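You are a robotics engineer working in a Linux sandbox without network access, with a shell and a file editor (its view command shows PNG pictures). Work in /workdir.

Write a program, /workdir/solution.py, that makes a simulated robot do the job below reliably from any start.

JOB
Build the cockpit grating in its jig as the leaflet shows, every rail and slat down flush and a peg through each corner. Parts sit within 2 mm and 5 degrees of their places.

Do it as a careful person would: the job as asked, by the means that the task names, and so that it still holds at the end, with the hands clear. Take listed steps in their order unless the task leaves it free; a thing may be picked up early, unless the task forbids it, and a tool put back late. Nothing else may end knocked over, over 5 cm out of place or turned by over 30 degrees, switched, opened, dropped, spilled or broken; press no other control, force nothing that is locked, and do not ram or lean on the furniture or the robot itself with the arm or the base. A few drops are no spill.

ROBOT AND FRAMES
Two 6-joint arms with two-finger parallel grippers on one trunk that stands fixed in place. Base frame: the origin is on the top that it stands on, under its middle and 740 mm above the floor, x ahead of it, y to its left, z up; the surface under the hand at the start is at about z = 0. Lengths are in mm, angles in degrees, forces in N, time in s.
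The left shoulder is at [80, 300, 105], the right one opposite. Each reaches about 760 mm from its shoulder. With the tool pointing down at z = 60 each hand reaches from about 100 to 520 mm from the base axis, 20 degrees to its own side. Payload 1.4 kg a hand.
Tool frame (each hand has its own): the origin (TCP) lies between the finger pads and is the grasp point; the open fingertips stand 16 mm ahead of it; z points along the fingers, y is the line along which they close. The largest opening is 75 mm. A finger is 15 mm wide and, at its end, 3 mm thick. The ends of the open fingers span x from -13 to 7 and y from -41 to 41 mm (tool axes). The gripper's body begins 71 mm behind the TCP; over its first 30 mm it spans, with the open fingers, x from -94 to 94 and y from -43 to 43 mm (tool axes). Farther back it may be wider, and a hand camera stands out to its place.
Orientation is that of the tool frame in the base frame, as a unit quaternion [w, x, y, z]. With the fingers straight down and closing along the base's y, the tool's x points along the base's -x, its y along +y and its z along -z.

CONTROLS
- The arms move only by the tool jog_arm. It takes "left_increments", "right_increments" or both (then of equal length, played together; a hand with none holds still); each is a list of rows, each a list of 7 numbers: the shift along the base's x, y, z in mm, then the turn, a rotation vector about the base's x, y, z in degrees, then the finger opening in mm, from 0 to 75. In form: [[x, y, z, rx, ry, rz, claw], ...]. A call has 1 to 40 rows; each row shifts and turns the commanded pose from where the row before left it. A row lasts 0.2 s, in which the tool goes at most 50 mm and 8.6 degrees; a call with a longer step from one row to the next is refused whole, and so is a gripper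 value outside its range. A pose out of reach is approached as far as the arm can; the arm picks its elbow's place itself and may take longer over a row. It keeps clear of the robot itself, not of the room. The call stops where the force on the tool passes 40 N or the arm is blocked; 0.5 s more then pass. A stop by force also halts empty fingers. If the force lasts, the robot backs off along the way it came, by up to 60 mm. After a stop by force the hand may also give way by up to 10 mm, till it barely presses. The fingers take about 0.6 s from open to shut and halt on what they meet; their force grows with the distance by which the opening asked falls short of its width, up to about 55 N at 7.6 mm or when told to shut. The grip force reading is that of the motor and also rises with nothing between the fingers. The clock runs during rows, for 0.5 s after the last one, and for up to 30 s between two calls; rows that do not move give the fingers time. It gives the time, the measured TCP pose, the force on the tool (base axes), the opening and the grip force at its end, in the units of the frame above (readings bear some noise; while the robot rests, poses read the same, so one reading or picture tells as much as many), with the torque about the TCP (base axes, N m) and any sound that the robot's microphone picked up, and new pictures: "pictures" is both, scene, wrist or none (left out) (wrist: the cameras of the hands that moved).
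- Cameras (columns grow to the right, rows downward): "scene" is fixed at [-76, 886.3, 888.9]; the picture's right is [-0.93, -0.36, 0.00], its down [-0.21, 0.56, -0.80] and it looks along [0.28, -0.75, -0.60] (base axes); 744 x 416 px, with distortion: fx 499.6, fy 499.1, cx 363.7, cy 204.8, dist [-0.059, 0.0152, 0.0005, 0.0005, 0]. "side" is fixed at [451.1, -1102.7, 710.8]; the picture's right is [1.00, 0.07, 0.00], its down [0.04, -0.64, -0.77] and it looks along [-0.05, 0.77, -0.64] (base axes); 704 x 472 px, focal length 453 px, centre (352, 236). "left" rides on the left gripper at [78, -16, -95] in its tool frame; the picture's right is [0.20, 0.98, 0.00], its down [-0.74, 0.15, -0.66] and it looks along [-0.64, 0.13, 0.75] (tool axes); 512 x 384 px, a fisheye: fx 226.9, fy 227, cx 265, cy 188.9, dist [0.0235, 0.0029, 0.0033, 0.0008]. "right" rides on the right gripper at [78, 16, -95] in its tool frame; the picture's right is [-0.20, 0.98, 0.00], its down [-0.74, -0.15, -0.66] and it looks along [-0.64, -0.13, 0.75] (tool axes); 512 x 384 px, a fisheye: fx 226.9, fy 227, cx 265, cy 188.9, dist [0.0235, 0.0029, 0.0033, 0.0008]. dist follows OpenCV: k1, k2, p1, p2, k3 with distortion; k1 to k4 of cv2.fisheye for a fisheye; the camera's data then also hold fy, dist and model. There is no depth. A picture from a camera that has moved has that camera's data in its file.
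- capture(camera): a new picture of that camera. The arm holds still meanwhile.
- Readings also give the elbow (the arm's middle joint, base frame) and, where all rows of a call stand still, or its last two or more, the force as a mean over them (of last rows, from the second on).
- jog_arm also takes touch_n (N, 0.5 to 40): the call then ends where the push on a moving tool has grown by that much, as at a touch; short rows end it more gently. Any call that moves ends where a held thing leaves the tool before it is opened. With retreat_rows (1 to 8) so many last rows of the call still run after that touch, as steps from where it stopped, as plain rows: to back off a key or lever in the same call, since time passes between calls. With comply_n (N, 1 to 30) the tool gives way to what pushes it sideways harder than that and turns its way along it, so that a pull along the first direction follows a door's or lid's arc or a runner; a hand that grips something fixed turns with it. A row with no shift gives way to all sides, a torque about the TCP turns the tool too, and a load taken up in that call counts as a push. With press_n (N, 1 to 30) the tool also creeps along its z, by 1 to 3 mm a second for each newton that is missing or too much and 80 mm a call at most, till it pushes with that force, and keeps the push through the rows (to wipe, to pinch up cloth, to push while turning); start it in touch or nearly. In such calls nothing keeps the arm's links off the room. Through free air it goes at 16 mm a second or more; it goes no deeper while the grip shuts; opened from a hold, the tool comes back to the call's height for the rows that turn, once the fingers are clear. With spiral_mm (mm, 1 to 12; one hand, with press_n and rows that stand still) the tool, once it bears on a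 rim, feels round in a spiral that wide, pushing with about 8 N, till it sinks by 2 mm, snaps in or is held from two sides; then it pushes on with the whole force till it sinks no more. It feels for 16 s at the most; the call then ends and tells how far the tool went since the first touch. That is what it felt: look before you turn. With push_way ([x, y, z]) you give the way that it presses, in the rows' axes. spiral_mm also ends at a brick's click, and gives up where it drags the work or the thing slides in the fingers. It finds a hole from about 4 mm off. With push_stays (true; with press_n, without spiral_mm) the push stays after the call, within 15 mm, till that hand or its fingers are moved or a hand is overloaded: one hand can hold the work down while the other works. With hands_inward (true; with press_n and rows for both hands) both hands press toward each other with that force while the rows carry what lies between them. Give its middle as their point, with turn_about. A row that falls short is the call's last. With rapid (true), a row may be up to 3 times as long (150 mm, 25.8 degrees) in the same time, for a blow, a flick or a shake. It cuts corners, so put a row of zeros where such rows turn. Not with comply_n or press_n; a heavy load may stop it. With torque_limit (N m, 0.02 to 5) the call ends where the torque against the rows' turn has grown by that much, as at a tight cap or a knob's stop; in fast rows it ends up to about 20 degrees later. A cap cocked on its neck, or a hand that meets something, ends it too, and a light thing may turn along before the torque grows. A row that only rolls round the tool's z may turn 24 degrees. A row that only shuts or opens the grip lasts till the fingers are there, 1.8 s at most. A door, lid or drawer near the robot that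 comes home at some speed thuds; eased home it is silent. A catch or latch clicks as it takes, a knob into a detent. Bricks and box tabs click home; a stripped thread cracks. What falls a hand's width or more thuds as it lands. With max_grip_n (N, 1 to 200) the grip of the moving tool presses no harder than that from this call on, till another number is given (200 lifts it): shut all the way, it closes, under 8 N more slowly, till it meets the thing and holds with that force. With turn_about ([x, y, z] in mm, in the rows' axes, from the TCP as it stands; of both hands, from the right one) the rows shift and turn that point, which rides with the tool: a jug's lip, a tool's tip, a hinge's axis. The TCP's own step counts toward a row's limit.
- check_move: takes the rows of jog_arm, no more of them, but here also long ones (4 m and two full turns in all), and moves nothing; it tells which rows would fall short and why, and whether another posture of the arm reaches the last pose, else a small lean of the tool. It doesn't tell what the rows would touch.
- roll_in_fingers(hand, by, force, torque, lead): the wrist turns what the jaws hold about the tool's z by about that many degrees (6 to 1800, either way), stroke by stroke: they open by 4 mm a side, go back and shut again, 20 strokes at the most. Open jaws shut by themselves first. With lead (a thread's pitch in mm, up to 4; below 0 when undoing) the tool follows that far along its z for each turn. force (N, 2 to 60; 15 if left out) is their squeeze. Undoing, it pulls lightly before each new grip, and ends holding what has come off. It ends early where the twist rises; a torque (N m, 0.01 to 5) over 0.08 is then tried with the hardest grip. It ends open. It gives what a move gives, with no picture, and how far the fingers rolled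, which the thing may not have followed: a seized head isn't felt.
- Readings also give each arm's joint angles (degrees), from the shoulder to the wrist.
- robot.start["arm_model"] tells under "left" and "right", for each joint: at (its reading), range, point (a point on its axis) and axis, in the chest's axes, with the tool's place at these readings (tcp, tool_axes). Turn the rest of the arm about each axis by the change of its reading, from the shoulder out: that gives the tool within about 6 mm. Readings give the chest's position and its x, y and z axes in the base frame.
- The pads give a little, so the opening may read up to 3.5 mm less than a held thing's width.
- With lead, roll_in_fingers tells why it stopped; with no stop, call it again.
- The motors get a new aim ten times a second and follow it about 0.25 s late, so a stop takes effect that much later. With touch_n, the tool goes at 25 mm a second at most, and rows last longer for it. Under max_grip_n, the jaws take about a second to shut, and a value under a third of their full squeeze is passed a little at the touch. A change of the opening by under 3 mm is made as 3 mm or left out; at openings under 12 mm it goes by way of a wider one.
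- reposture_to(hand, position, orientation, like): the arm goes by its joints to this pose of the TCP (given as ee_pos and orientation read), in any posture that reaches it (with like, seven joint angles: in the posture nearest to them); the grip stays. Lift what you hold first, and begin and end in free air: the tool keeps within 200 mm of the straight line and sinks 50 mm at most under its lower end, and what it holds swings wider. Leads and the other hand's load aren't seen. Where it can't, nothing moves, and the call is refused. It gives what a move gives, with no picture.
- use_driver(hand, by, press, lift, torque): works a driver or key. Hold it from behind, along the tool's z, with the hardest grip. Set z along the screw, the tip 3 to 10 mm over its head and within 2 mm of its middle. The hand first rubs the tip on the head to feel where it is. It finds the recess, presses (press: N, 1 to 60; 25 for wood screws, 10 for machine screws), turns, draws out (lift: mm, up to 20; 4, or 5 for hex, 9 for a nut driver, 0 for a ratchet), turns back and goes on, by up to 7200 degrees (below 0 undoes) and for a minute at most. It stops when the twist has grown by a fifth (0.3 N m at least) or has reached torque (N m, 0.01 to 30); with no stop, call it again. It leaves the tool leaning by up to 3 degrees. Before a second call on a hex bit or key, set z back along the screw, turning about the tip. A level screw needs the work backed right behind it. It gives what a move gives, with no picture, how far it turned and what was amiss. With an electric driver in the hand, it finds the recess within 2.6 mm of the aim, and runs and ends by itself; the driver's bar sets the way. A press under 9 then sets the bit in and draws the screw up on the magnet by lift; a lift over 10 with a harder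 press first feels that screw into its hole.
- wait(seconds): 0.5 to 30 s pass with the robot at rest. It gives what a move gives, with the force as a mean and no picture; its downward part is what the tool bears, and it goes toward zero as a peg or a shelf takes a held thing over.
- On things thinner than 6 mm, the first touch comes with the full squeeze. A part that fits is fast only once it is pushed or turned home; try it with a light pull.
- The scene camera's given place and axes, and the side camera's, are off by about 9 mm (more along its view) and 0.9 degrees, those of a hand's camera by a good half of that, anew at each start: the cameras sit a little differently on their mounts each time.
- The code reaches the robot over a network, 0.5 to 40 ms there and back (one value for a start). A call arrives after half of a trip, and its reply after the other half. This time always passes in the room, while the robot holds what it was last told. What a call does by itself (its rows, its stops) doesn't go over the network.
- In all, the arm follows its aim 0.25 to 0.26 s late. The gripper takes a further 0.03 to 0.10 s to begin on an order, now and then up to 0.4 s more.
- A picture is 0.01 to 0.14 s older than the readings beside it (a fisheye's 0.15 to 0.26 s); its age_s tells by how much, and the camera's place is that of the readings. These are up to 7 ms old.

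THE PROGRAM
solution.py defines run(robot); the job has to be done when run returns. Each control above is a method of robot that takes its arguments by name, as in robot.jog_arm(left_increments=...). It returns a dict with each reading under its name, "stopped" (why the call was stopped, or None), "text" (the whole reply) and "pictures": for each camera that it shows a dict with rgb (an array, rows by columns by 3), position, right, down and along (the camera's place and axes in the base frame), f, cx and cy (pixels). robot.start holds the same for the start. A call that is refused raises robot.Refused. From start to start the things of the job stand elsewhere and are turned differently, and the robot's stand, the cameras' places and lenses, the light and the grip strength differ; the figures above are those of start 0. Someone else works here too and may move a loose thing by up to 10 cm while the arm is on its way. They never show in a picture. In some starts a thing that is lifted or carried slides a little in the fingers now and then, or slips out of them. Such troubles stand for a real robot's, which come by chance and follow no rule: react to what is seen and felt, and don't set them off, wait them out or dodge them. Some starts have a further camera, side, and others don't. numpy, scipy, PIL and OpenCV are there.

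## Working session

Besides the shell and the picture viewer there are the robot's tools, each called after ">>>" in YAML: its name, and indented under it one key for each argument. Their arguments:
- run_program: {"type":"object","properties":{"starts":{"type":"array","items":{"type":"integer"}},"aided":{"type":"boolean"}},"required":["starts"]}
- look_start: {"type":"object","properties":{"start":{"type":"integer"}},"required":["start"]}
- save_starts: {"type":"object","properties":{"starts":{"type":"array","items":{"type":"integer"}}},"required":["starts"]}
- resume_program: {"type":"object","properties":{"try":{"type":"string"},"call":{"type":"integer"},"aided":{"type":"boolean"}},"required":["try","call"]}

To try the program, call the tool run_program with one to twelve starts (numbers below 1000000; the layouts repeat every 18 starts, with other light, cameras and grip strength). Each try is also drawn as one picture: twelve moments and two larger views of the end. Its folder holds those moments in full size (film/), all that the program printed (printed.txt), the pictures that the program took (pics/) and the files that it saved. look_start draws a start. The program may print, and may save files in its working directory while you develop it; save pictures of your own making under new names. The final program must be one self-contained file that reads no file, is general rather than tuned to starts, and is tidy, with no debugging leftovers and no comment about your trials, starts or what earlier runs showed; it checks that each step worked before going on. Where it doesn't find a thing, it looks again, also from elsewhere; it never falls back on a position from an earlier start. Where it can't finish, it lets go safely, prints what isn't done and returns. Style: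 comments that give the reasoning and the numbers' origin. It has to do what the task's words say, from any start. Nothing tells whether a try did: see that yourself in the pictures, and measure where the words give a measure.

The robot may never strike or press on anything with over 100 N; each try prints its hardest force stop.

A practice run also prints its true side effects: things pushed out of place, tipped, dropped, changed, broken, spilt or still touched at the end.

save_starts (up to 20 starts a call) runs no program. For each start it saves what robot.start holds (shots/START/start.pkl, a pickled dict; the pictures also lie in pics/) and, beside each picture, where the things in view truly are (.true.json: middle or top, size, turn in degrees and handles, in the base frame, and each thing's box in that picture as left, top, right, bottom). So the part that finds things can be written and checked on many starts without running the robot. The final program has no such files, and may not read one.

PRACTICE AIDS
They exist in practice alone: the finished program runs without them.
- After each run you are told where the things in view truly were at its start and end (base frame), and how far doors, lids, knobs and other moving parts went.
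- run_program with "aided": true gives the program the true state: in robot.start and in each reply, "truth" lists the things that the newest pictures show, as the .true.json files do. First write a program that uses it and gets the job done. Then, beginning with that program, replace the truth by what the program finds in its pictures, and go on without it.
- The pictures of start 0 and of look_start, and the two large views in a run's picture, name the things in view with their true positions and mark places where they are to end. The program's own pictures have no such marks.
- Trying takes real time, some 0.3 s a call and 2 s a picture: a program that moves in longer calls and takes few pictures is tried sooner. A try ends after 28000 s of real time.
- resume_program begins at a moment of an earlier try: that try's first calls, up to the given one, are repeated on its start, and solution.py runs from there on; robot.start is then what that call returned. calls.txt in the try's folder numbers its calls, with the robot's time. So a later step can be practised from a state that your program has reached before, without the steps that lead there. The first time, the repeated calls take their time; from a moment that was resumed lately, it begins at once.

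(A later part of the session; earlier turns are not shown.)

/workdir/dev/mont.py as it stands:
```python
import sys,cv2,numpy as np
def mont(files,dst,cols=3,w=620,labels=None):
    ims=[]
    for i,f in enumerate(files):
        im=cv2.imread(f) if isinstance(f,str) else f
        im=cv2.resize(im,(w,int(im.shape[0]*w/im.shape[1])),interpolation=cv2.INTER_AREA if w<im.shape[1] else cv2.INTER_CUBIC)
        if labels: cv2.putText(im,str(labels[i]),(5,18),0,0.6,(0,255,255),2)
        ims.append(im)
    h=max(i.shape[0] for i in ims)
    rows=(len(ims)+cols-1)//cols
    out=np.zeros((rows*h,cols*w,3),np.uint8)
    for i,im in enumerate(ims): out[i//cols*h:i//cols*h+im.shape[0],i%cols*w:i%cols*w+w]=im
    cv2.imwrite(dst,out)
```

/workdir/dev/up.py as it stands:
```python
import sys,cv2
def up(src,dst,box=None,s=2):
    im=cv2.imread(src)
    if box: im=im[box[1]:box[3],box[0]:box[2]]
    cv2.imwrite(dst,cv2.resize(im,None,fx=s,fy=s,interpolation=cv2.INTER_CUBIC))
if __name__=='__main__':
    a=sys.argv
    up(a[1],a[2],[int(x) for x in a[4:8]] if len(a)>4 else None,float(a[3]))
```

View /workdir/dev/a.png

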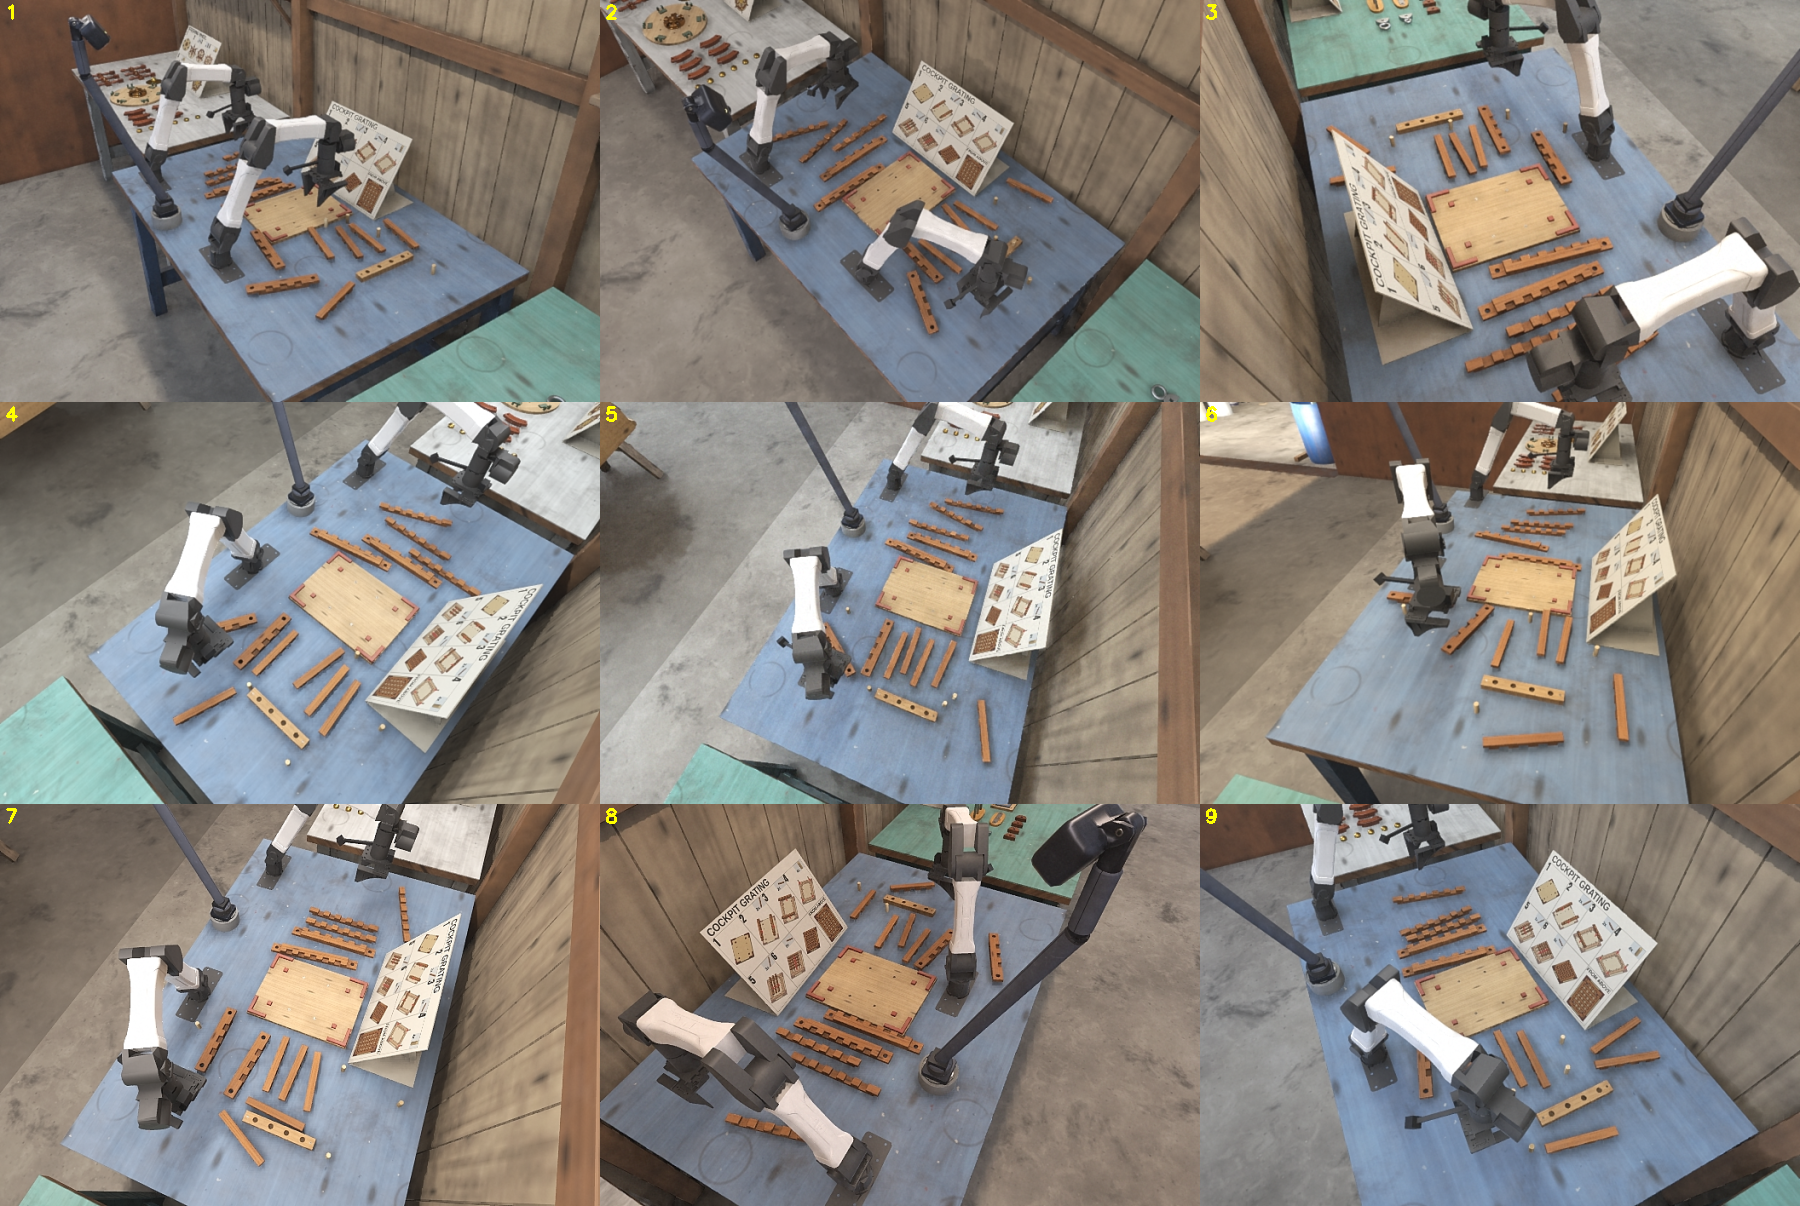

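View /workdir/dev/b.png

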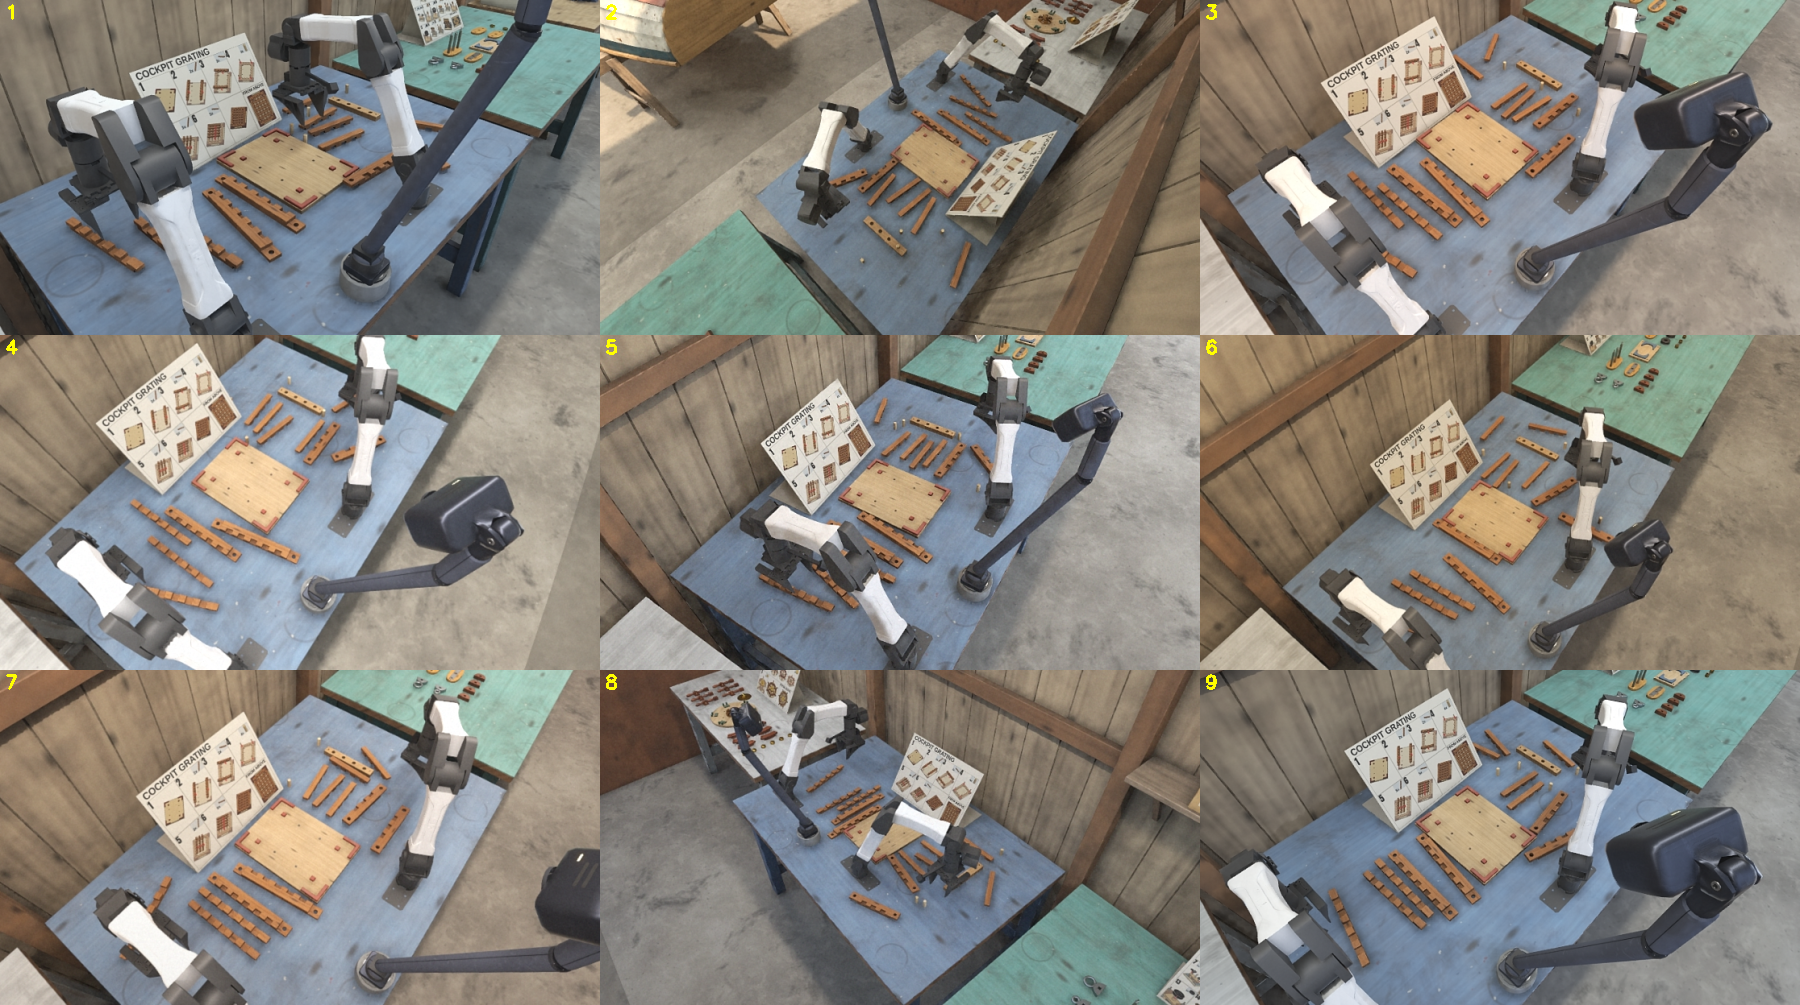

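```bash
cd /workdir; cat > dev/base0.py <<'E'
import numpy as np, pickle, cv2, time
from scipy.spatial.transform import Rotation as Rot
np.set_printoptions(precision=2,suppress=True,linewidth=200)
def qR(q): return Rot.from_quat([q[1],q[2],q[3],q[0]]).as_matrix()
DOWN=np.diag([-1.,1,-1])
def ori(yaw=0,pitch=0,roll=0):
    return Rot.from_euler('ZYX',[yaw,-pitch,roll],degrees=True).as_matrix()@DOWN
class A:
    def __init__(s,robot,h):
        s.r=robot;s.h=h;s.last=robot.start
        s.p=np.array(robot.start[h+'_ee_pos']);s.R=qR(robot.start[h+'_orientation']);s.g=75;s.log=[]
    def go(s,p,R=None,g=None,pic=None,step=30,hold=0,**kw):
        p=np.array(p,float)
        if R is None:R=s.R
        if g is None:g=s.g
        rv=Rot.from_matrix(R@s.R.T).as_rotvec(degrees=True)
        n=int(max(1,np.ceil(np.linalg.norm(p-s.p)/step),np.ceil(np.linalg.norm(rv)/8)))
        rows=[[*((p-s.p)/n),*(rv/n),g]]*n+[[0,0,0,0,0,0,g]]*hold
        rows=[[float(x) for x in r] for r in rows]
        if pic: kw['pictures']=pic
        o=s.r.jog_arm(**{s.h+'_increments':rows},**kw)
        s.p=p;s.R=R;s.g=g;s.last=o
        m=np.array(o[s.h+'_ee_pos']);Rm=qR(o[s.h+'_orientation'])
        print(s.h,'t',o['time_s'],'cmd',p,'err',m-p,'rot',Rot.from_matrix(Rm@R.T).as_rotvec(degrees=True),'F',o[s.h+'_contact_force'],'q',o[s.h+'_joint angles'],'w',o[s.h+'_grip_width'],o['stopped'])
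        s.log.append(o)
        return o
E
cat dev/base0.py > solution.py; cat >> solution.py <<'E'
def run(robot):
    print(robot.start.get('truth'))
    print([x for x in dir(robot) if not x.startswith('_')])
    L=A(robot,'left');R=A(robot,'right')
    R.go([250,-500,220])
    o=R.go([380,-200,220],pic='wrist',hold=2)
    print(o['text']); print(o.keys())
    R.go([420,-200,220],ori(0,15),pic='wrist',hold=2)
    R.go([500,-250,200],ori(0,15),pic='wrist',hold=2)
    R.go([500,-150,200],ori(0,15),pic='wrist',hold=2)
    R.go([500,-60,200],ori(0,15),pic='wrist',hold=2)
    R.go([500,-60,130],ori(0,15),pic='wrist',hold=2)
    R.go([500,-150,130],ori(0,15),pic='wrist',hold=2)
    R.go([500,-250,130],ori(0,15),pic='wrist',hold=2)
    R.go([350,-200,130],ori(0,0),pic='wrist',hold=2)
    R.go([350,-200,130],ori(0,-30),pic='wrist',hold=2)
    o=R.go([350,-200,130],ori(0,0),pic='both',hold=2)
    print(o['truth'])
    print(robot.check_move(right_increments=[[500,0,0,0,0,0,75]]))
    pickle.dump(R.log,open('log.pkl','wb'))
E
```

```text
(no output)
```

>>> run_program:
  starts: [0]
  aided: true

```text
start 0: the program ran to its end; ended at 21 s after 13 calls; force stops 0; side effects: none; picture: runs/002_start0/film.png
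truly, at the start (base frame, mm): long rail middle [365.0, -28.0, 10.0], turned -177.0 degrees; long rail middle [399.0, 43.0, 10.0], turned -4.0 degrees; short rail middle [165.0, -489.0, 10.0], turned -41.0 degrees; short rail middle [312.0, -486.0, 10.0], turned -94.0 degrees; corner peg middle [218.0, -277.0, 17.0], turned -162.0 degrees; corner peg middle [394.0, -623.0, 17.0], turned 140.0 degrees; corner peg middle [243.0, -615.0, 17.0], turned 78.0 degrees; corner peg middle [552.0, -656.0, 17.0], turned -15.0 degrees; long bearer middle [495.0, 136.0, 10.0], turned 7.0 degrees; long bearer middle [483.0, 202.0, 10.0], turned 3.0 degrees; long bearer middle [319.0, 312.0, 10.0], turned -177.0 degrees; cross slat middle [753.0, -488.0, 10.0], turned 78.0 degrees; cross slat middle [440.0, -700.0, 10.0], turned 20.0 degrees; cross slat middle [450.0, -422.0, 10.0], turned -81.0 degrees; cross slat middle [529.0, -407.0, 10.0], turned 91.0 degrees; cross slat middle [386.0, -466.0, 10.0], turned 81.0 degrees
truly, at the end (base frame, mm): long rail middle [365.0, -28.0, 10.0], turned -177.0 degrees; long rail middle [399.0, 43.0, 10.0], turned -4.0 degrees; short rail middle [165.0, -489.0, 10.0], turned -41.0 degrees; short rail middle [312.0, -486.0, 10.0], turned -94.0 degrees; corner peg middle [218.0, -277.0, 17.0], turned -162.0 degrees; corner peg middle [394.0, -623.0, 17.0], turned 140.0 degrees; corner peg middle [243.0, -615.0, 17.0], turned 78.0 degrees; corner peg middle [552.0, -656.0, 17.0], turned -15.0 degrees; long bearer middle [495.0, 136.0, 10.0], turned 7.0 degrees; long bearer middle [483.0, 202.0, 10.0], turned 3.0 degrees; long bearer middle [319.0, 312.0, 10.0], turned -177.0 degrees; cross slat middle [753.0, -488.0, 10.0], turned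 78.0 degrees; cross slat middle [440.0, -700.0, 10.0], turned 20.0 degrees; cross slat middle [450.0, -422.0, 10.0], turned -81.0 degrees; cross slat middle [529.0, -407.0, 10.0], turned 91.0 degrees; cross slat middle [386.0, -466.0, 10.0], turned 81.0 degrees
at the shoulder); short by 289.0 mm and 0.0 degrees; no clear posture reaches the last pose from here)', 'right hand would fall short': 'row 1 (row 1: joint 4 at its end (1 is at the shoulder); short by 289.0 mm and 0.0 degrees; no clear posture reaches the last pose from here)', 'truth': [{'name': 'long rail', 'centre': [365.0, -28.0, 10.0], 'size': [296.0, 32.0, 20.0], 'yaw': -177.0, 'tilt': 0, 'foot_top_z': [0.0, 20.0]}, {'name': 'long rail', 'centre': [399.0, 43.0, 10.0], 'size': [296.0, 32.0, 20.0], 'yaw': -4.0, 'tilt': 0, 'foot_top_z': [0.0, 20.0]}, {'name': 'short rail', 'centre': [165.0, -489.0, 10.0], 'size': [212.0, 32.0, 20.0], 'yaw': -41.0, 'tilt': 0, 'foot_top_z': [0.0, 20.0]}, {'name': 'short rail', 'centre': [312.0, -486.0, 10.0], 'size': [212.0, 32.0, 20.0], 'yaw': -94.0, 'tilt': 0, 'foot_top_z': [0.0, 20.0]}, {'name': 'corner peg', 'centre': [218.0, -277.0, 17.0], 'size': [12.0, 12.0, 34.0], 'yaw': -162.0, 'tilt': 0, 'foot_top_z': [0.0, 34.0]}, {'name': 'corner peg', 'centre': [394.0, -623.0, 17.0], 'size': [12.0, 12.0, 34.0], 'yaw': 140.0, 'tilt': 0, 'foot_top_z': [0.0, 34.0]}, {'name': 'corner peg', 'centre': [243.0, -615.0, 17.0], 'size': [12.0, 12.0, 34.0], 'yaw': 78.0, 'tilt': 0, 'foot_top_z': [0.0, 34.0]}, {'name': 'corner peg', 'centre': [552.0, -656.0, 17.0], 'size': [12.0, 12.0, 34.0], 'yaw': -15.0, 'tilt': 0, 'foot_top_z': [0.0, 34.0]}, {'name': 'long bearer', 'centre': [495.0, 136.0, 10.0], 'size': [256.0, 20.0, 20.0], 'yaw': 7.0, 'tilt': 0, 'foot_top_z': [0.0, 20.0]}, {'name': 'long bearer',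 'centre': [483.0, 202.0, 10.0], 'size': [256.0, 20.0, 20.0], 'yaw': 3.0, 'tilt': 0, 'foot_top_z': [0.0, 20.0]}, {'name': 'long bearer', 'centre': [319.0, 312.0, 10.0], 'size': [256.0, 20.0, 20.0], 'yaw': -177.0, 'tilt': 0, 'foot_top_z': [0.0, 20.0]}, {'name': 'cross slat', 'centre': [753.0, -488.0, 10.0], 'size': [172.0, 20.0, 20.0], 'yaw': 78.0, 'tilt': 0, 'foot_top_z': [0.0, 20.0]}, {'name': 'cross slat', 'centre': [440.0, -700.0, 10.0], 'size': [172.0, 20.0, 20.0], 'yaw': 20.0, 'tilt': 0, 'foot_top_z': [0.0, 20.0]}, {'name': 'cross slat', 'centre': [450.0, -422.0, 10.0], 'size': [172.0, 20.0, 20.0], 'yaw': -81.0, 'tilt': 0, 'foot_top_z': [0.0, 20.0]}, {'name': 'cross slat', 'centre': [529.0, -407.0, 10.0], 'size': [172.0, 20.0, 20.0], 'yaw': 91.0, 'tilt': 0, 'foot_top_z': [0.0, 20.0]}, {'name': 'cross slat', 'centre': [386.0, -466.0, 10.0], 'size': [172.0, 20.0, 20.0], 'yaw': 81.0, 'tilt': 0, 'foot_top_z': [0.0, 20.0]}], 'pictures': {}}
```

```bash
cd /workdir; ls runs/002_start0 runs/002_start0/*/ | tr '\n' ' '; cut -c1-260 runs/002_start0/printed.txt; cat runs/002_start0/calls.txt | cut -c1-200 | head -5; python3 -c "
import sys,glob; sys.path.insert(0,'dev')
from mont import *
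f=sorted(glob.glob('runs/002_start0/pics/*right.png'))
mont(f[1:],'dev/a.png',4,512,[x[-13:] for x in f[1:]])"
```

```text
runs/002_start0: calls.txt film film.png log.pkl pics printed.txt solution.py  runs/002_start0/film/: 00_0s.png 01_0s.png 02_5s.png 03_5s.png 04_11s.png 05_11s.png 06_18s.png 07_18s.png 08_21s.png 09_21s.png 10_21s.png 11_21s.png  runs/002_start0/pics/: 000_left.json 000_left.png 000_right.json 000_right.png 000_scene.json 000_scene.png 000_side.json 000_side.png 002_right.json 002_right.png 003_right.json 003_right.png 005_right.json 005_right.png 006_right.json 006_right.png 007_right.json 007_right.png 009_right.json 009_right.png 010_right.json 010_right.png 011_right.json 011_right.png 012_right.json 012_right.png 014_right.json 014_right.png 015_right.json 015_right.png 015_scene.json 015_scene.png [{'name': 'long rail', 'centre': [365.0, -28.0, 10.0], 'size': [296.0, 32.0, 20.0], 'yaw': -177.0, 'tilt': 0, 'foot_top_z': [0.0, 20.0]}, {'name': 'long rail', 'centre': [399.0, 43.0, 10.0], 'size': [296.0, 32.0, 20.0], 'yaw': -4.0, 'tilt': 0, 'foot_top_z': [0
['Refused', 'start']
right t 1.4 cmd [ 250. -500.  220.] err [-26.9 -56.8 -50.2] rot [0.57 0.46 0.11] F [-0.4, 0.2, -1.9] q [-51.1, 13.9, 0.0, 78.7, 87.6, 90.2, -51.0] w 74.9 None
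right t 4.1 cmd [ 380. -200.  220.] err [-38.5 -72.2 -45.9] rot [-0.   -0.8   0.23] F [-2.1, -1.5, -1.9] q [5.1, 12.2, 0.0, 79.6, 87.3, 90.4, 5.1] w 74.9 None
time_s: 4.1
left_ee_pos: [396.7, 295.9, 114.9]
left_orientation: [-0.009, 0.0, 1.0, -0.003]
left_contact_force: [-0.1, 0.2, 0.1]
left_moment: [-0.02, -0.03, 0.01]
left_grip_width: 74.9
left_finger_force: 0.1
left_joint angles: [0.5, 25.3, 0.0, 76.0, 79.6, 89.7, 0.5]
left_elbow: [193.0, 298.9, 344.0]
right_ee_pos: [341.5, -272.2, 174.1]
right_orientation: [0.008, 0.0, 1.0, -0.004]
right_contact_force: [-2.1, -1.5, -1.9]
right_moment: [0.02, -0.01, 0.01]
right_grip_width: 74.9
right_finger_force: 0.1
right_joint angles: [5.1, 12.2, 0.0, 79.6, 87.3, 90.4, 5.1]
right_elbow: [136.1, -293.1, 363.0]
right hand out of reach, approached as far as the arm can: row 11 (row 11: joint 4 at its end (1 is at the shoulder); short by 21.0 mm and 0.0 degrees)
right joints allow a turn about the tool's z of: [120.0, -130.0]
chest position: [0.0, 0.0, 105.1]
chest axes: [[1.0, 0.0, 0.0], [0.0, 1.0, 0.0], [0.0, 0.0, 1.0]]
dict_keys(['stopped', 'text', 'time_s', 'left_ee_pos', 'left_orientation', 'left_contact_force', 'left_moment', 'left_grip_width', 'left_finger_force', 'left_joint angles', 'left_elbow', 'right_ee_pos', 'right_orientation', 'right_contact_force', 'right_moment
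right t 5.5 cmd [ 420. -200.  220.] err [-36.4 -71.2 -49.8] rot [-0.08  0.3  -0.24] F [2.1, 0.0, 0.2] q [5.1, 8.5, 0.0, 84.4, 72.5, 91.4, 5.1] w 74.9 None
right t 7.2 cmd [ 500. -250.  200.] err [-38.3 -72.  -47. ] rot [-0.54 -0.87 -0.3 ] F [-4.0, 1.0, -2.8] q [-2.9, 25.1, 0.0, 66.8, 72.3, 89.9, -2.6] w 74.9 None
right t 9.0 cmd [ 500. -150.  200.] err [-38.9 -73.  -48.8] rot [-0.01 -0.74  0.11] F [-4.1, -1.4, -2.3] q [10.9, 27.0, 0.0, 64.4, 73.2, 92.9, 10.4] w 74.9 None
right t 10.5 cmd [500. -60. 200.] err [-38.1 -70.9 -46.3] rot [ 0.18 -0.74  0.37] F [0.1, 0.4, 1.2] q [22.9, 35.9, 0.0, 49.8, 79.7, 95.8, 21.8] w 74.9 None
right t 12.1 cmd [500. -60. 130.] err [-38.  -71.5 -50.6] rot [-0.27  0.52  0.31] F [3.8, 1.3, 1.4] q [22.8, 34.0, 0.0, 69.8, 62.8, 95.8, 21.8] w 74.9 None
right t 13.6 cmd [ 500. -150.  130.] err [-36.9 -71.6 -51.4] rot [-0.67  0.52 -0.2 ] F [3.0, 0.7, 0.1] q [11.2, 27.6, 0.0, 79.9, 58.4, 93.4, 10.9] w 74.9 None
right t 15.4 cmd [ 500. -250.  130.] err [-37.7 -69.6 -50.5] rot [-0.44  0.52 -0.17] F [2.6, 0.9, -0.3] q [-2.6, 25.5, 0.0, 82.8, 57.2, 89.8, -2.4] w 74.9 None
right t 17.6 cmd [ 350. -200.  130.] err [-33.9 -70.4 -47.1] rot [-0.23 -0.57 -0.11] F [2.0, -0.5, 0.1] q [5.8, 6.7, 0.0, 107.0, 65.8, 90.3, 5.8] w 74.9 None
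right t 18.9 cmd [ 350. -200.  130.] err [-36.  -70.8 -48.9] rot [-0.52 -7.16  0.26] F [-2.2, 0.5, -0.5] q [4.9, 27.6, 0.0, 88.4, 86.8, 88.7, 4.5] w 74.9 None
right t 20.7 cmd [ 350. -200.  130.] err [-36.1 -72.5 -49.6] rot [ 0.11 -5.62  0.23] F [1.6, 0.4, 1.1] q [5.5, 1.6, 0.0, 112.5, 60.3, 90.4, 5.3] w 74.9 None
[{'name': 'long rail', 'centre': [365.0, -28.0, 10.0], 'size': [296.0, 32.0, 20.0], 'yaw': -177.0, 'tilt': 0, 'foot_top_z': [0.0, 20.0]}, {'name': 'long rail', 'centre': [399.0, 43.0, 10.0], 'size': [296.0, 32.0, 20.0], 'yaw': -4.0, 'tilt': 0, 'foot_top_z': [0
{'stopped': None, 'text': 'right hand would fall short: row 1 (row 1: joint 4 at its end (1 is at the shoulder); short by 289.0 mm and 0.0 degrees; no clear posture reaches the last pose from here)', 'right hand would fall short': 'row 1 (row 1: joint 4 at its
1 1.4 s jog_arm
2 4.1 s jog_arm
3 5.5 s jog_arm
4 7.2 s jog_arm
5 9.0 s jog_arm
```

View /workdir/dev/a.png

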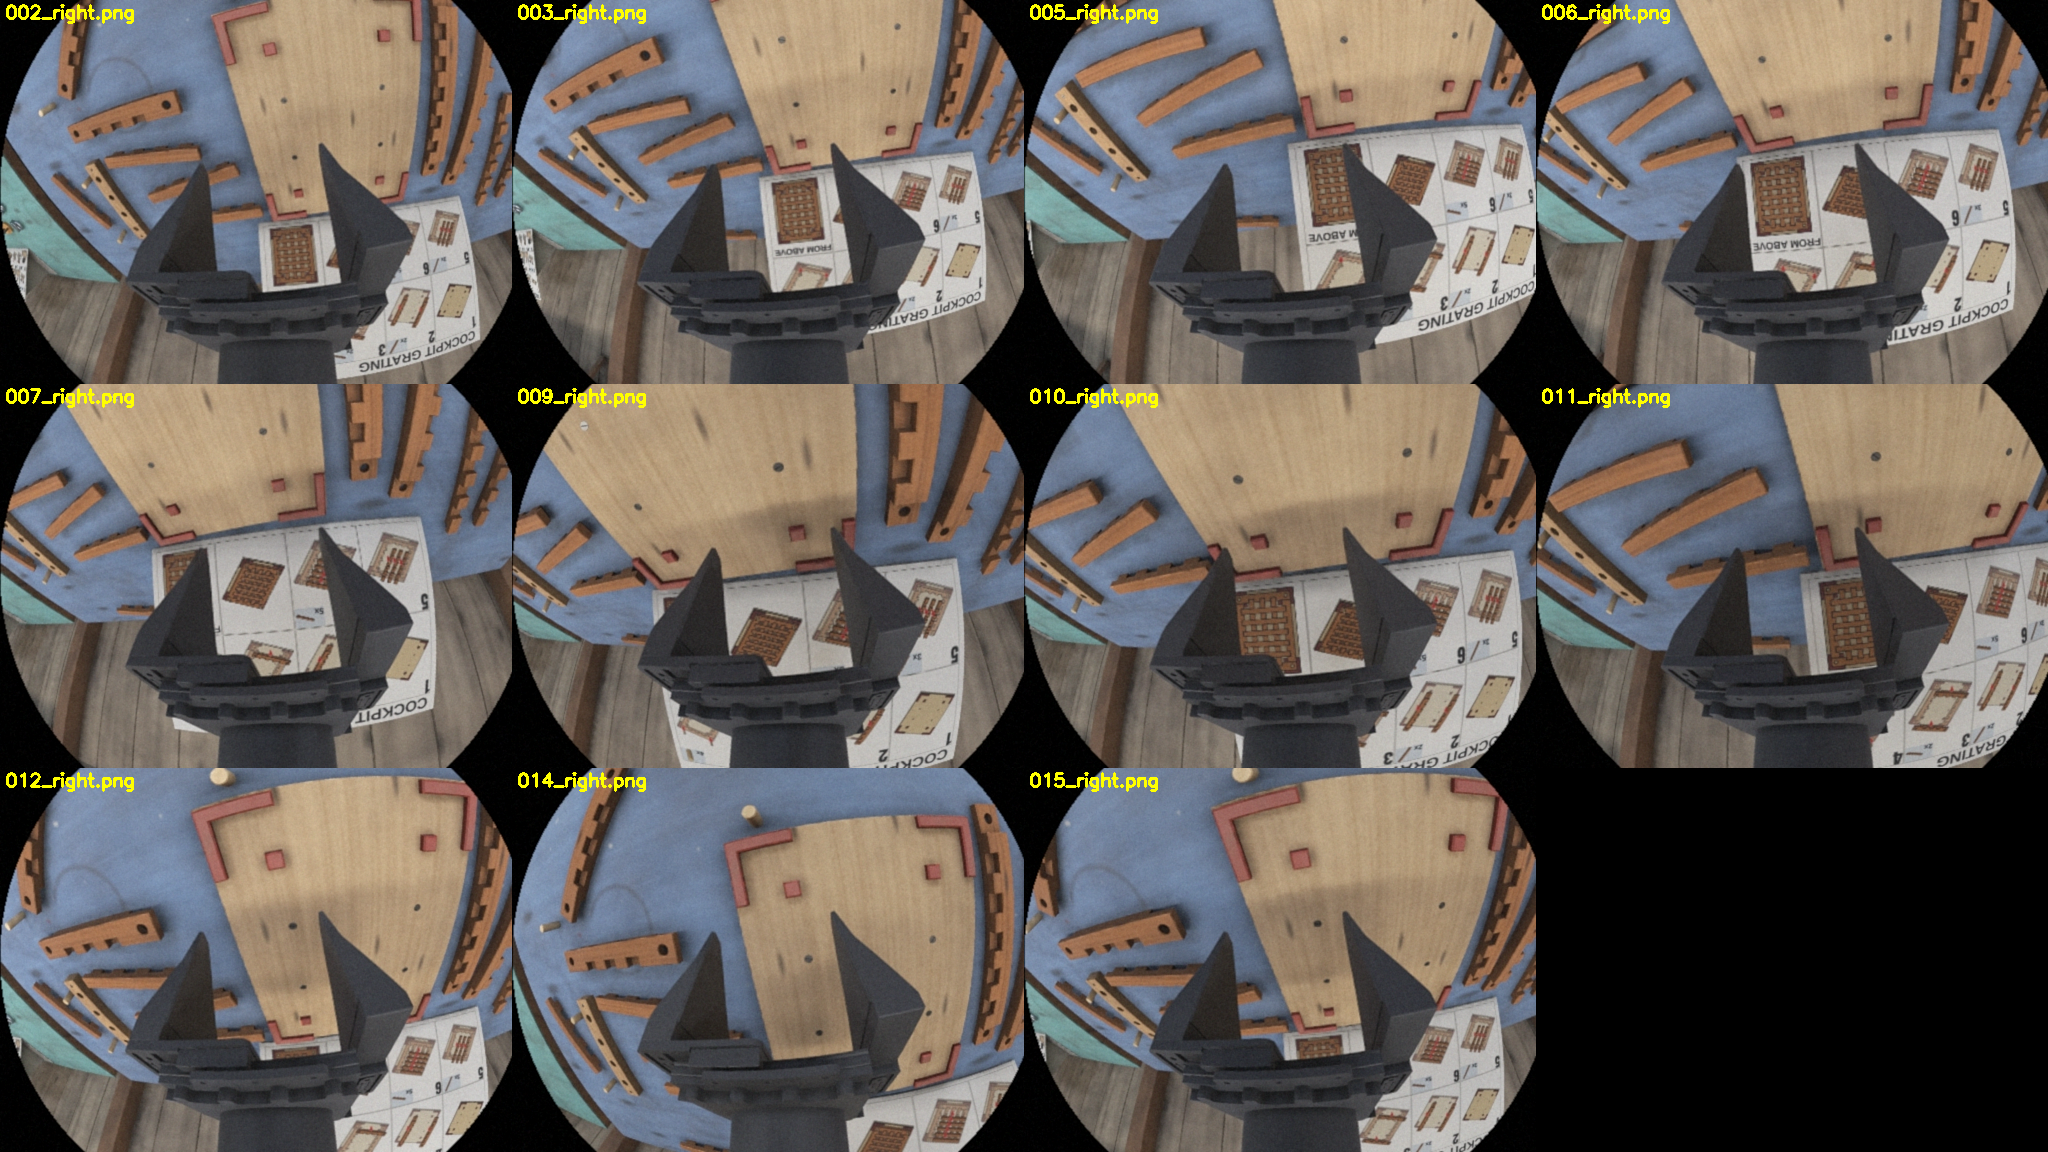

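```bash
cd /workdir
cat > dev/t1.py <<'E'
import pickle,numpy as np
from scipy.spatial.transform import Rotation as Rot
np.set_printoptions(precision=3,suppress=True,linewidth=200)
def qR(q): return Rot.from_quat([q[1],q[2],q[3],q[0]]).as_matrix()
def fk(m,q):
    T=np.eye(4)
    for i in range(7):
        if i==2: continue
        a=np.array(m['axis'][i]);a=a/np.linalg.norm(a);p=np.array(m['point'][i])
        R=Rot.from_rotvec(a*np.radians(q[i]-m['at'][i])).as_matrix()
        E=np.eye(4);E[:3,:3]=R;E[:3,3]=p-R@p
        T=T@E
    M=np.eye(4);M[:3,:3]=np.array(m['tool_axes']).T;M[:3,3]=m['tcp']
    return T@M
s=pickle.load(open('shots/0/start.pkl','rb'))
log=pickle.load(open('runs/002_start0/log.pkl','rb'))
for o in log:
    T=fk(s['arm_model']['right'],o['right_joint angles'])
    print(T[:3,3]+[0,0,105.1]-o['right_ee_pos'],Rot.from_matrix(T[:3,:3]@qR(o['right_orientation']).T).as_rotvec(degrees=True))
for i in [0,1,5,10]:
  s=pickle.load(open(f'shots/{i}/start.pkl','rb'))
  for h in ['left','right']:
    m=s['arm_model'][h]
    q=[0,0,0,90,90,90,0]
    print(h,s['chest position'],fk(m,q)[:3].ravel())
    T=np.eye(4);o=[]
    for j in range(7):
        if j==2: continue
        a=np.array(m['axis'][j]);a=a/np.linalg.norm(a);p=np.array(m['point'][j])
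        o.append((T[:3,:3]@p+T[:3,3],T[:3,:3]@a))
        R=Rot.from_rotvec(a*np.radians(q[j]-m['at'][j])).as_matrix()
        E=np.eye(4);E[:3,:3]=R;E[:3,3]=p-R@p
        T=T@E
    if i==0:
        for x in o: print('   ',x)
for i in range(18):
  s=pickle.load(open(f'shots/{i}/start.pkl','rb'))
  for h in ['left','right']:
    p=s['pictures'][h];R=qR(s[h+'_orientation'])
    print(i,h,R.T@(p['position']-s[h+'_ee_pos']),R.T@p['along'],p['f'],p['fy'],p['cx'],p['cy'],p['dist'],p['rgb'].shape) if i<4 or h=='right' else 0
E
python3 dev/t1.py
```

```text
[-0.319 -0.355  0.339] [-0.085 -0.061  0.01 ]
[-0.35   0.054  0.356] [ 0.139 -0.014 -0.007]
[ 0.036 -0.072 -0.08 ] [0.019 0.04  0.049]
[-0.315 -0.053 -0.134] [-0.075  0.085 -0.071]
[ 0.027 -0.251 -0.177] [ 0.013  0.079 -0.011]
[-0.143  0.009 -0.101] [-0.02   0.057  0.002]
[ 0.164 -0.045  0.442] [-0.028 -0.1   -0.037]
[ 0.08  -0.161  0.273] [ 0.07  -0.005 -0.001]
[-0.073  0.06   0.304] [ 0.033 -0.017 -0.06 ]
[-0.227 -0.012  0.182] [-0.02   0.046  0.108]
[-0.238 -0.193  0.101] [-0.009 -0.016  0.017]
[-0.024 -0.135 -0.116] [ 0.016  0.004 -0.054]
left [0.0, 0.0, 105.1] [ -1.      0.      0.    281.027   0.      1.      0.    300.011   0.      0.     -1.     83.773]
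    (array([ 60. , 300. , -40.9]), array([ 0.,  0., -1.]))
    (array([ 80.001, 299.961,   0.   ]), array([0., 1., 0.]))
    (array([ 79.974, 299.974, 264.012]), array([0., 1., 0.]))
    (array([324.959, 299.998, 324.056]), array([0., 1., 0.]))
    (array([364.519, 300.005, 250.015]), array([ 1., -0.,  0.]))
    (array([325.011, 299.974, 214.74 ]), array([-0., -0.,  1.]))
right [0.0, 0.0, 105.1] [  -1.       0.      -0.     280.994    0.       1.      -0.    -299.996    0.      -0.      -1.      83.708]
    (array([  60. , -300. ,  -40.9]), array([0., 0., 1.]))
    (array([  80.041, -299.978,    0.   ]), array([0., 1., 0.]))
    (array([  79.955, -299.971,  264.044]), array([ 0.,  1., -0.]))
    (array([ 324.974, -299.985,  323.976]), array([ 0.,  1., -0.]))
    (array([ 364.539, -299.989,  249.949]), array([-1.,  0.,  0.]))
    (array([ 325.013, -300.024,  214.672]), array([-0., -0., -1.]))
left [0.1, 0.2, 104.8] [ -1.      0.      0.    281.018   0.      1.      0.    299.969  -0.      0.     -1.     83.677]
right [0.1, 0.2, 104.8] [  -1.       0.      -0.     280.898    0.       1.       0.    -299.962    0.       0.      -1.      83.776]
left [0.0, -0.1, 105.0] [ -1.      0.     -0.    280.966   0.      1.      0.    299.982   0.      0.     -1.     83.708]
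right [0.0, -0.1, 105.0] [  -1.      -0.      -0.     280.981   -0.       1.       0.    -299.991    0.       0.      -1.      83.672]
left [-0.1, -0.0, 105.0] [ -1.     -0.     -0.    280.947  -0.      1.     -0.    299.992   0.     -0.     -1.     83.705]
right [-0.1, -0.0, 105.0] [  -1.       0.      -0.     280.975    0.       1.      -0.    -300.054   -0.      -0.      -1.      83.698]
0 left [ 77.544 -15.018 -94.531] [-0.644  0.131  0.754] 226.9 227.0 265.0 188.9 [0.024 0.003 0.003 0.001] (384, 512, 3)
0 right [ 78.479  16.333 -94.192] [-0.642 -0.135  0.755] 226.9 227.0 265.0 188.9 [0.024 0.003 0.003 0.001] (384, 512, 3)
1 left [ 79.128 -15.718 -94.736] [-0.642  0.134  0.755] 226.9 227.0 265.0 188.9 [0.024 0.003 0.003 0.001] (384, 512, 3)
1 right [ 77.94   15.526 -94.264] [-0.643 -0.134  0.754] 226.9 227.0 265.0 188.9 [0.024 0.003 0.003 0.001] (384, 512, 3)
2 left [ 76.397 -16.672 -94.444] [-0.645  0.132  0.753] 226.9 227.0 265.0 188.9 [0.024 0.003 0.003 0.001] (384, 512, 3)
2 right [ 77.261  17.185 -94.028] [-0.644 -0.133  0.753] 226.9 227.0 265.0 188.9 [0.024 0.003 0.003 0.001] (384, 512, 3)
3 left [ 77.708 -14.372 -94.58 ] [-0.643  0.133  0.754] 226.9 227.0 265.0 188.9 [0.024 0.003 0.003 0.001] (384, 512, 3)
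3 right [ 78.965  15.822 -93.798] [-0.642 -0.133  0.755] 226.9 227.0 265.0 188.9 [0.024 0.003 0.003 0.001] (384, 512, 3)
4 right [ 77.264  17.06  -93.813] [-0.642 -0.133  0.755] 226.9 227.0 265.0 188.9 [0.024 0.003 0.003 0.001] (384, 512, 3)
5 right [ 76.922  16.594 -93.983] [-0.643 -0.132  0.755] 226.9 227.0 265.0 188.9 [0.024 0.003 0.003 0.001] (384, 512, 3)
6 right [ 78.634  16.557 -94.037] [-0.643 -0.134  0.754] 226.9 227.0 265.0 188.9 [0.024 0.003 0.003 0.001] (384, 512, 3)
7 right [ 77.561  15.093 -94.195] [-0.643 -0.133  0.754] 226.9 227.0 265.0 188.9 [0.024 0.003 0.003 0.001] (384, 512, 3)
8 right [ 78.191  16.502 -92.668] [-0.643 -0.135  0.753] 226.9 227.0 265.0 188.9 [0.024 0.003 0.003 0.001] (384, 512, 3)
9 right [ 78.831  16.134 -93.862] [-0.645 -0.134  0.753] 226.9 227.0 265.0 188.9 [0.024 0.003 0.003 0.001] (384, 512, 3)
10 right [ 78.207  17.017 -94.098] [-0.642 -0.135  0.754] 226.9 227.0 265.0 188.9 [0.024 0.003 0.003 0.001] (384, 512, 3)
11 right [ 77.982  16.837 -93.995] [-0.641 -0.132  0.756] 226.9 227.0 265.0 188.9 [0.024 0.003 0.003 0.001] (384, 512, 3)
12 right [ 77.509  15.805 -93.954] [-0.643 -0.132  0.754] 226.9 227.0 265.0 188.9 [0.024 0.003 0.003 0.001] (384, 512, 3)
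13 right [ 76.945  15.952 -94.368] [-0.643 -0.132  0.755] 226.9 227.0 265.0 188.9 [0.024 0.003 0.003 0.001] (384, 512, 3)
14 right [ 78.554  15.934 -94.075] [-0.642 -0.134  0.755] 226.9 227.0 265.0 188.9 [0.024 0.003 0.003 0.001] (384, 512, 3)
15 right [ 77.527  16.424 -94.12 ] [-0.643 -0.135  0.754] 226.9 227.0 265.0 188.9 [0.024 0.003 0.003 0.001] (384, 512, 3)
16 right [ 77.277  15.529 -93.75 ] [-0.642 -0.132  0.755] 226.9 227.0 265.0 188.9 [0.024 0.003 0.003 0.001] (384, 512, 3)
17 right [ 78.302  16.97  -94.253] [-0.642 -0.133  0.755] 226.9 227.0 265.0 188.9 [0.024 0.003 0.003 0.001] (384, 512, 3)
```

```bash
cd /workdir; cat > dev/kin.py <<'E'
import numpy as np, pickle, cv2, time
from scipy.spatial.transform import Rotation as Rot
np.set_printoptions(precision=2,suppress=True,linewidth=200)
def qR(q): return Rot.from_quat([q[1],q[2],q[3],q[0]]).as_matrix()
def rx(a): c,s=np.cos(a),np.sin(a); return np.array([[1,0,0],[0,c,-s],[0,s,c]])
def ry(a): c,s=np.cos(a),np.sin(a); return np.array([[c,0,s],[0,1,0],[-s,0,c]])
def rz(a): c,s=np.cos(a),np.sin(a); return np.array([[c,-s,0],[s,c,0],[0,0,1]])
def mk(R=None,p=(0,0,0)):
    T=np.eye(4)
    if R is not None:T[:3,:3]=R
    T[:3,3]=p;return T
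DOWN=np.diag([-1.,1,-1]);D=np.pi/180
def ori(yaw=0,pitch=0,roll=0): return rz(yaw*D)@ry(-pitch*D)@rx(roll*D)@DOWN
SG={'left':np.array([-1,1,1,1,1,1.]),'right':np.array([1,1,1,1,-1,-1.])}
BY={'left':300,'right':-300}
def qread(o,h):
    a=o[h+'_joint angles'];return (np.array([a[0],a[1],a[3],a[4],a[5],a[6]])-[0,0,90,90,90,0])*SG[h]*D
def fk(h,q):
    T=mk(rz(q[0]),(60,BY[h],105))@mk(ry(q[1]),(20,0,0))@mk(ry(q[2]),(0,0,264))@mk(ry(q[3]),(245,0,60))@mk(rx(q[4]),(0,0,-74.05))@mk(rz(q[5]))@mk(DOWN,(-44,0,-166.25))
    return T
LO=np.array([-148,-88,-88,-178,-88,-118])*D;HI=np.array([148,118,85,-2,88,118])*D
def ik(h,T):
    R=T[:3,:3];W=T[:3,3]-44*R[:,0]-166.25*R[:,2]-[60,BY[h],105]
    q0=np.arctan2(W[1],W[0]);M=rz(-q0)@R@DOWN
    q4=-np.arcsin(np.clip(M[1,2],-1,1));pit=np.arctan2(M[0,2],M[2,2]);q5=np.arctan2(M[1,0],M[1,1])
    x=np.hypot(W[0],W[1])-20+74.05*np.sin(pit);z=W[2]+74.05*np.cos(pit)
    l2=np.hypot(245,60);d=np.hypot(x,z);c=(d*d-264**2-l2**2)/(2*264*l2)
    if abs(c)>1:return None
    e=np.arccos(c);q1=np.arctan2(x,z)-np.arctan2(l2*np.sin(e),264+l2*c);q2=e-np.arctan2(245,60)
    q=np.array([q0,q1,q2,pit-q1-q2,q4,q5])
    return q if (q>LO).all() and (q<HI).all() else None
def pose(o,h): return mk(qR(o[h+'_orientation']),o[h+'_ee_pos'])
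class A:
    def __init__(s,robot,h,log):
        s.r=robot;s.h=h;s.last=robot.start;s.T=pose(robot.start,h);s.g=75;s.log=log
    def go(s,p,R=None,g=None,pic=None,step=30,hold=0,tag='',**kw):
        p=np.array(p,float)
        if R is None:R=s.T[:3,:3]
        if g is None:g=s.g
        T=mk(R,p);q=ik(s.h,T)
        if q is None: print('unreachable',p);return
        rv=Rot.from_matrix(R@s.T[:3,:3].T).as_rotvec(degrees=True);d=p-s.T[:3,3]
        n=int(max(1,np.ceil(np.linalg.norm(d)/step),np.ceil(np.linalg.norm(rv)/8)))
        rows=[[*(d/n),*(rv/n),g]]*n+[[0,0,0,0,0,0,g]]*hold
        rows=[[float(x) for x in r] for r in rows]
        if pic: kw['pictures']=pic
        o=s.r.jog_arm(**{s.h+'_increments':rows},**kw)
        s.T=T;s.g=g;s.last=o;o['cmd']=T;o['hand']=s.h;o['tag']=tag
        m=pose(o,s.h)
        print(len(s.log),s.h[0],'t',o['time_s'],'cmd',p,'err',m[:3,3]-p,'dq',(qread(o,s.h)-q)/D,'F',o[s.h+'_contact_force'],'w',o[s.h+'_grip_width'],o['stopped'] or '',[v for k,v in o.items() if 'reach' in k or 'short' in k] or '')
        s.log.append(o)
        return o
E
python3 -c "
import sys; sys.path.insert(0,'dev')
from kin import *
log=pickle.load(open('runs/002_start0/log.pkl','rb'))
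for o in log[::3]:
  for h in ['left','right']:
    q=qread(o,h);print(fk(h,q)[:3,3]-o[h+'_ee_pos'],(ik(h,pose(o,h))-q)/D)
s=pickle.load(open('shots/1/start.pkl','rb'))
"
cat dev/kin.py > solution.py; cat >> solution.py <<'E'
def run(robot):
    log=[]
    L=A(robot,'left',log);R=A(robot,'right',log)
    R.go([250,-500,150])
    R.go([380,-200,150])
    for i in range(3): R.go([380,-200,150])
    for i in range(1,9): R.go([380+i,-200,150])
    for i in range(1,9): R.go([388-i,-200,150])
    for i in range(1,9): R.go([380,-200+i,150])
    for i in range(1,9): R.go([380,-192-i,150])
    for i in range(1,9): R.go([380,-200,150-i])
    for i in range(1,9): R.go([380,-200,142+i])
    R.go([480,-200,220],ori(0,30),hold=1)
    for y in (-270,-180,-90,0):
        R.go([600,y,260],ori(0,45),pic='wrist',hold=1)
    for y in (0,-90,-180,-270):
        R.go([560,y,170],ori(0,35),pic='wrist',hold=1)
    pickle.dump(log,open('log.pkl','wb'))
E
```

```text
[ 0.34 -0.1   0.03] [ 0.04  0.05 -0.04  0.12 -0.05 -0.04]
[-0.29 -0.35  0.21] [ 0.07  0.07 -0.03  0.06  0.01 -0.09]
[0.34 0.   0.03] [ 0.02  0.05 -0.04  0.12 -0.05 -0.02]
[-0.32 -0.04 -0.28] [-0.03  0.01 -0.07 -0.02  0.1   0.07]
[0.34 0.   0.03] [ 0.02  0.05 -0.04  0.12 -0.05 -0.02]
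[ 0.14 -0.04  0.29] [-0.01  0.06 -0.04  0.05  0.07  0.03]
[0.34 0.   0.03] [ 0.02  0.05 -0.04  0.12 -0.05 -0.02]
[-0.2  -0.01  0.07] [-0.03  0.    0.01 -0.05  0.01 -0.09]
```

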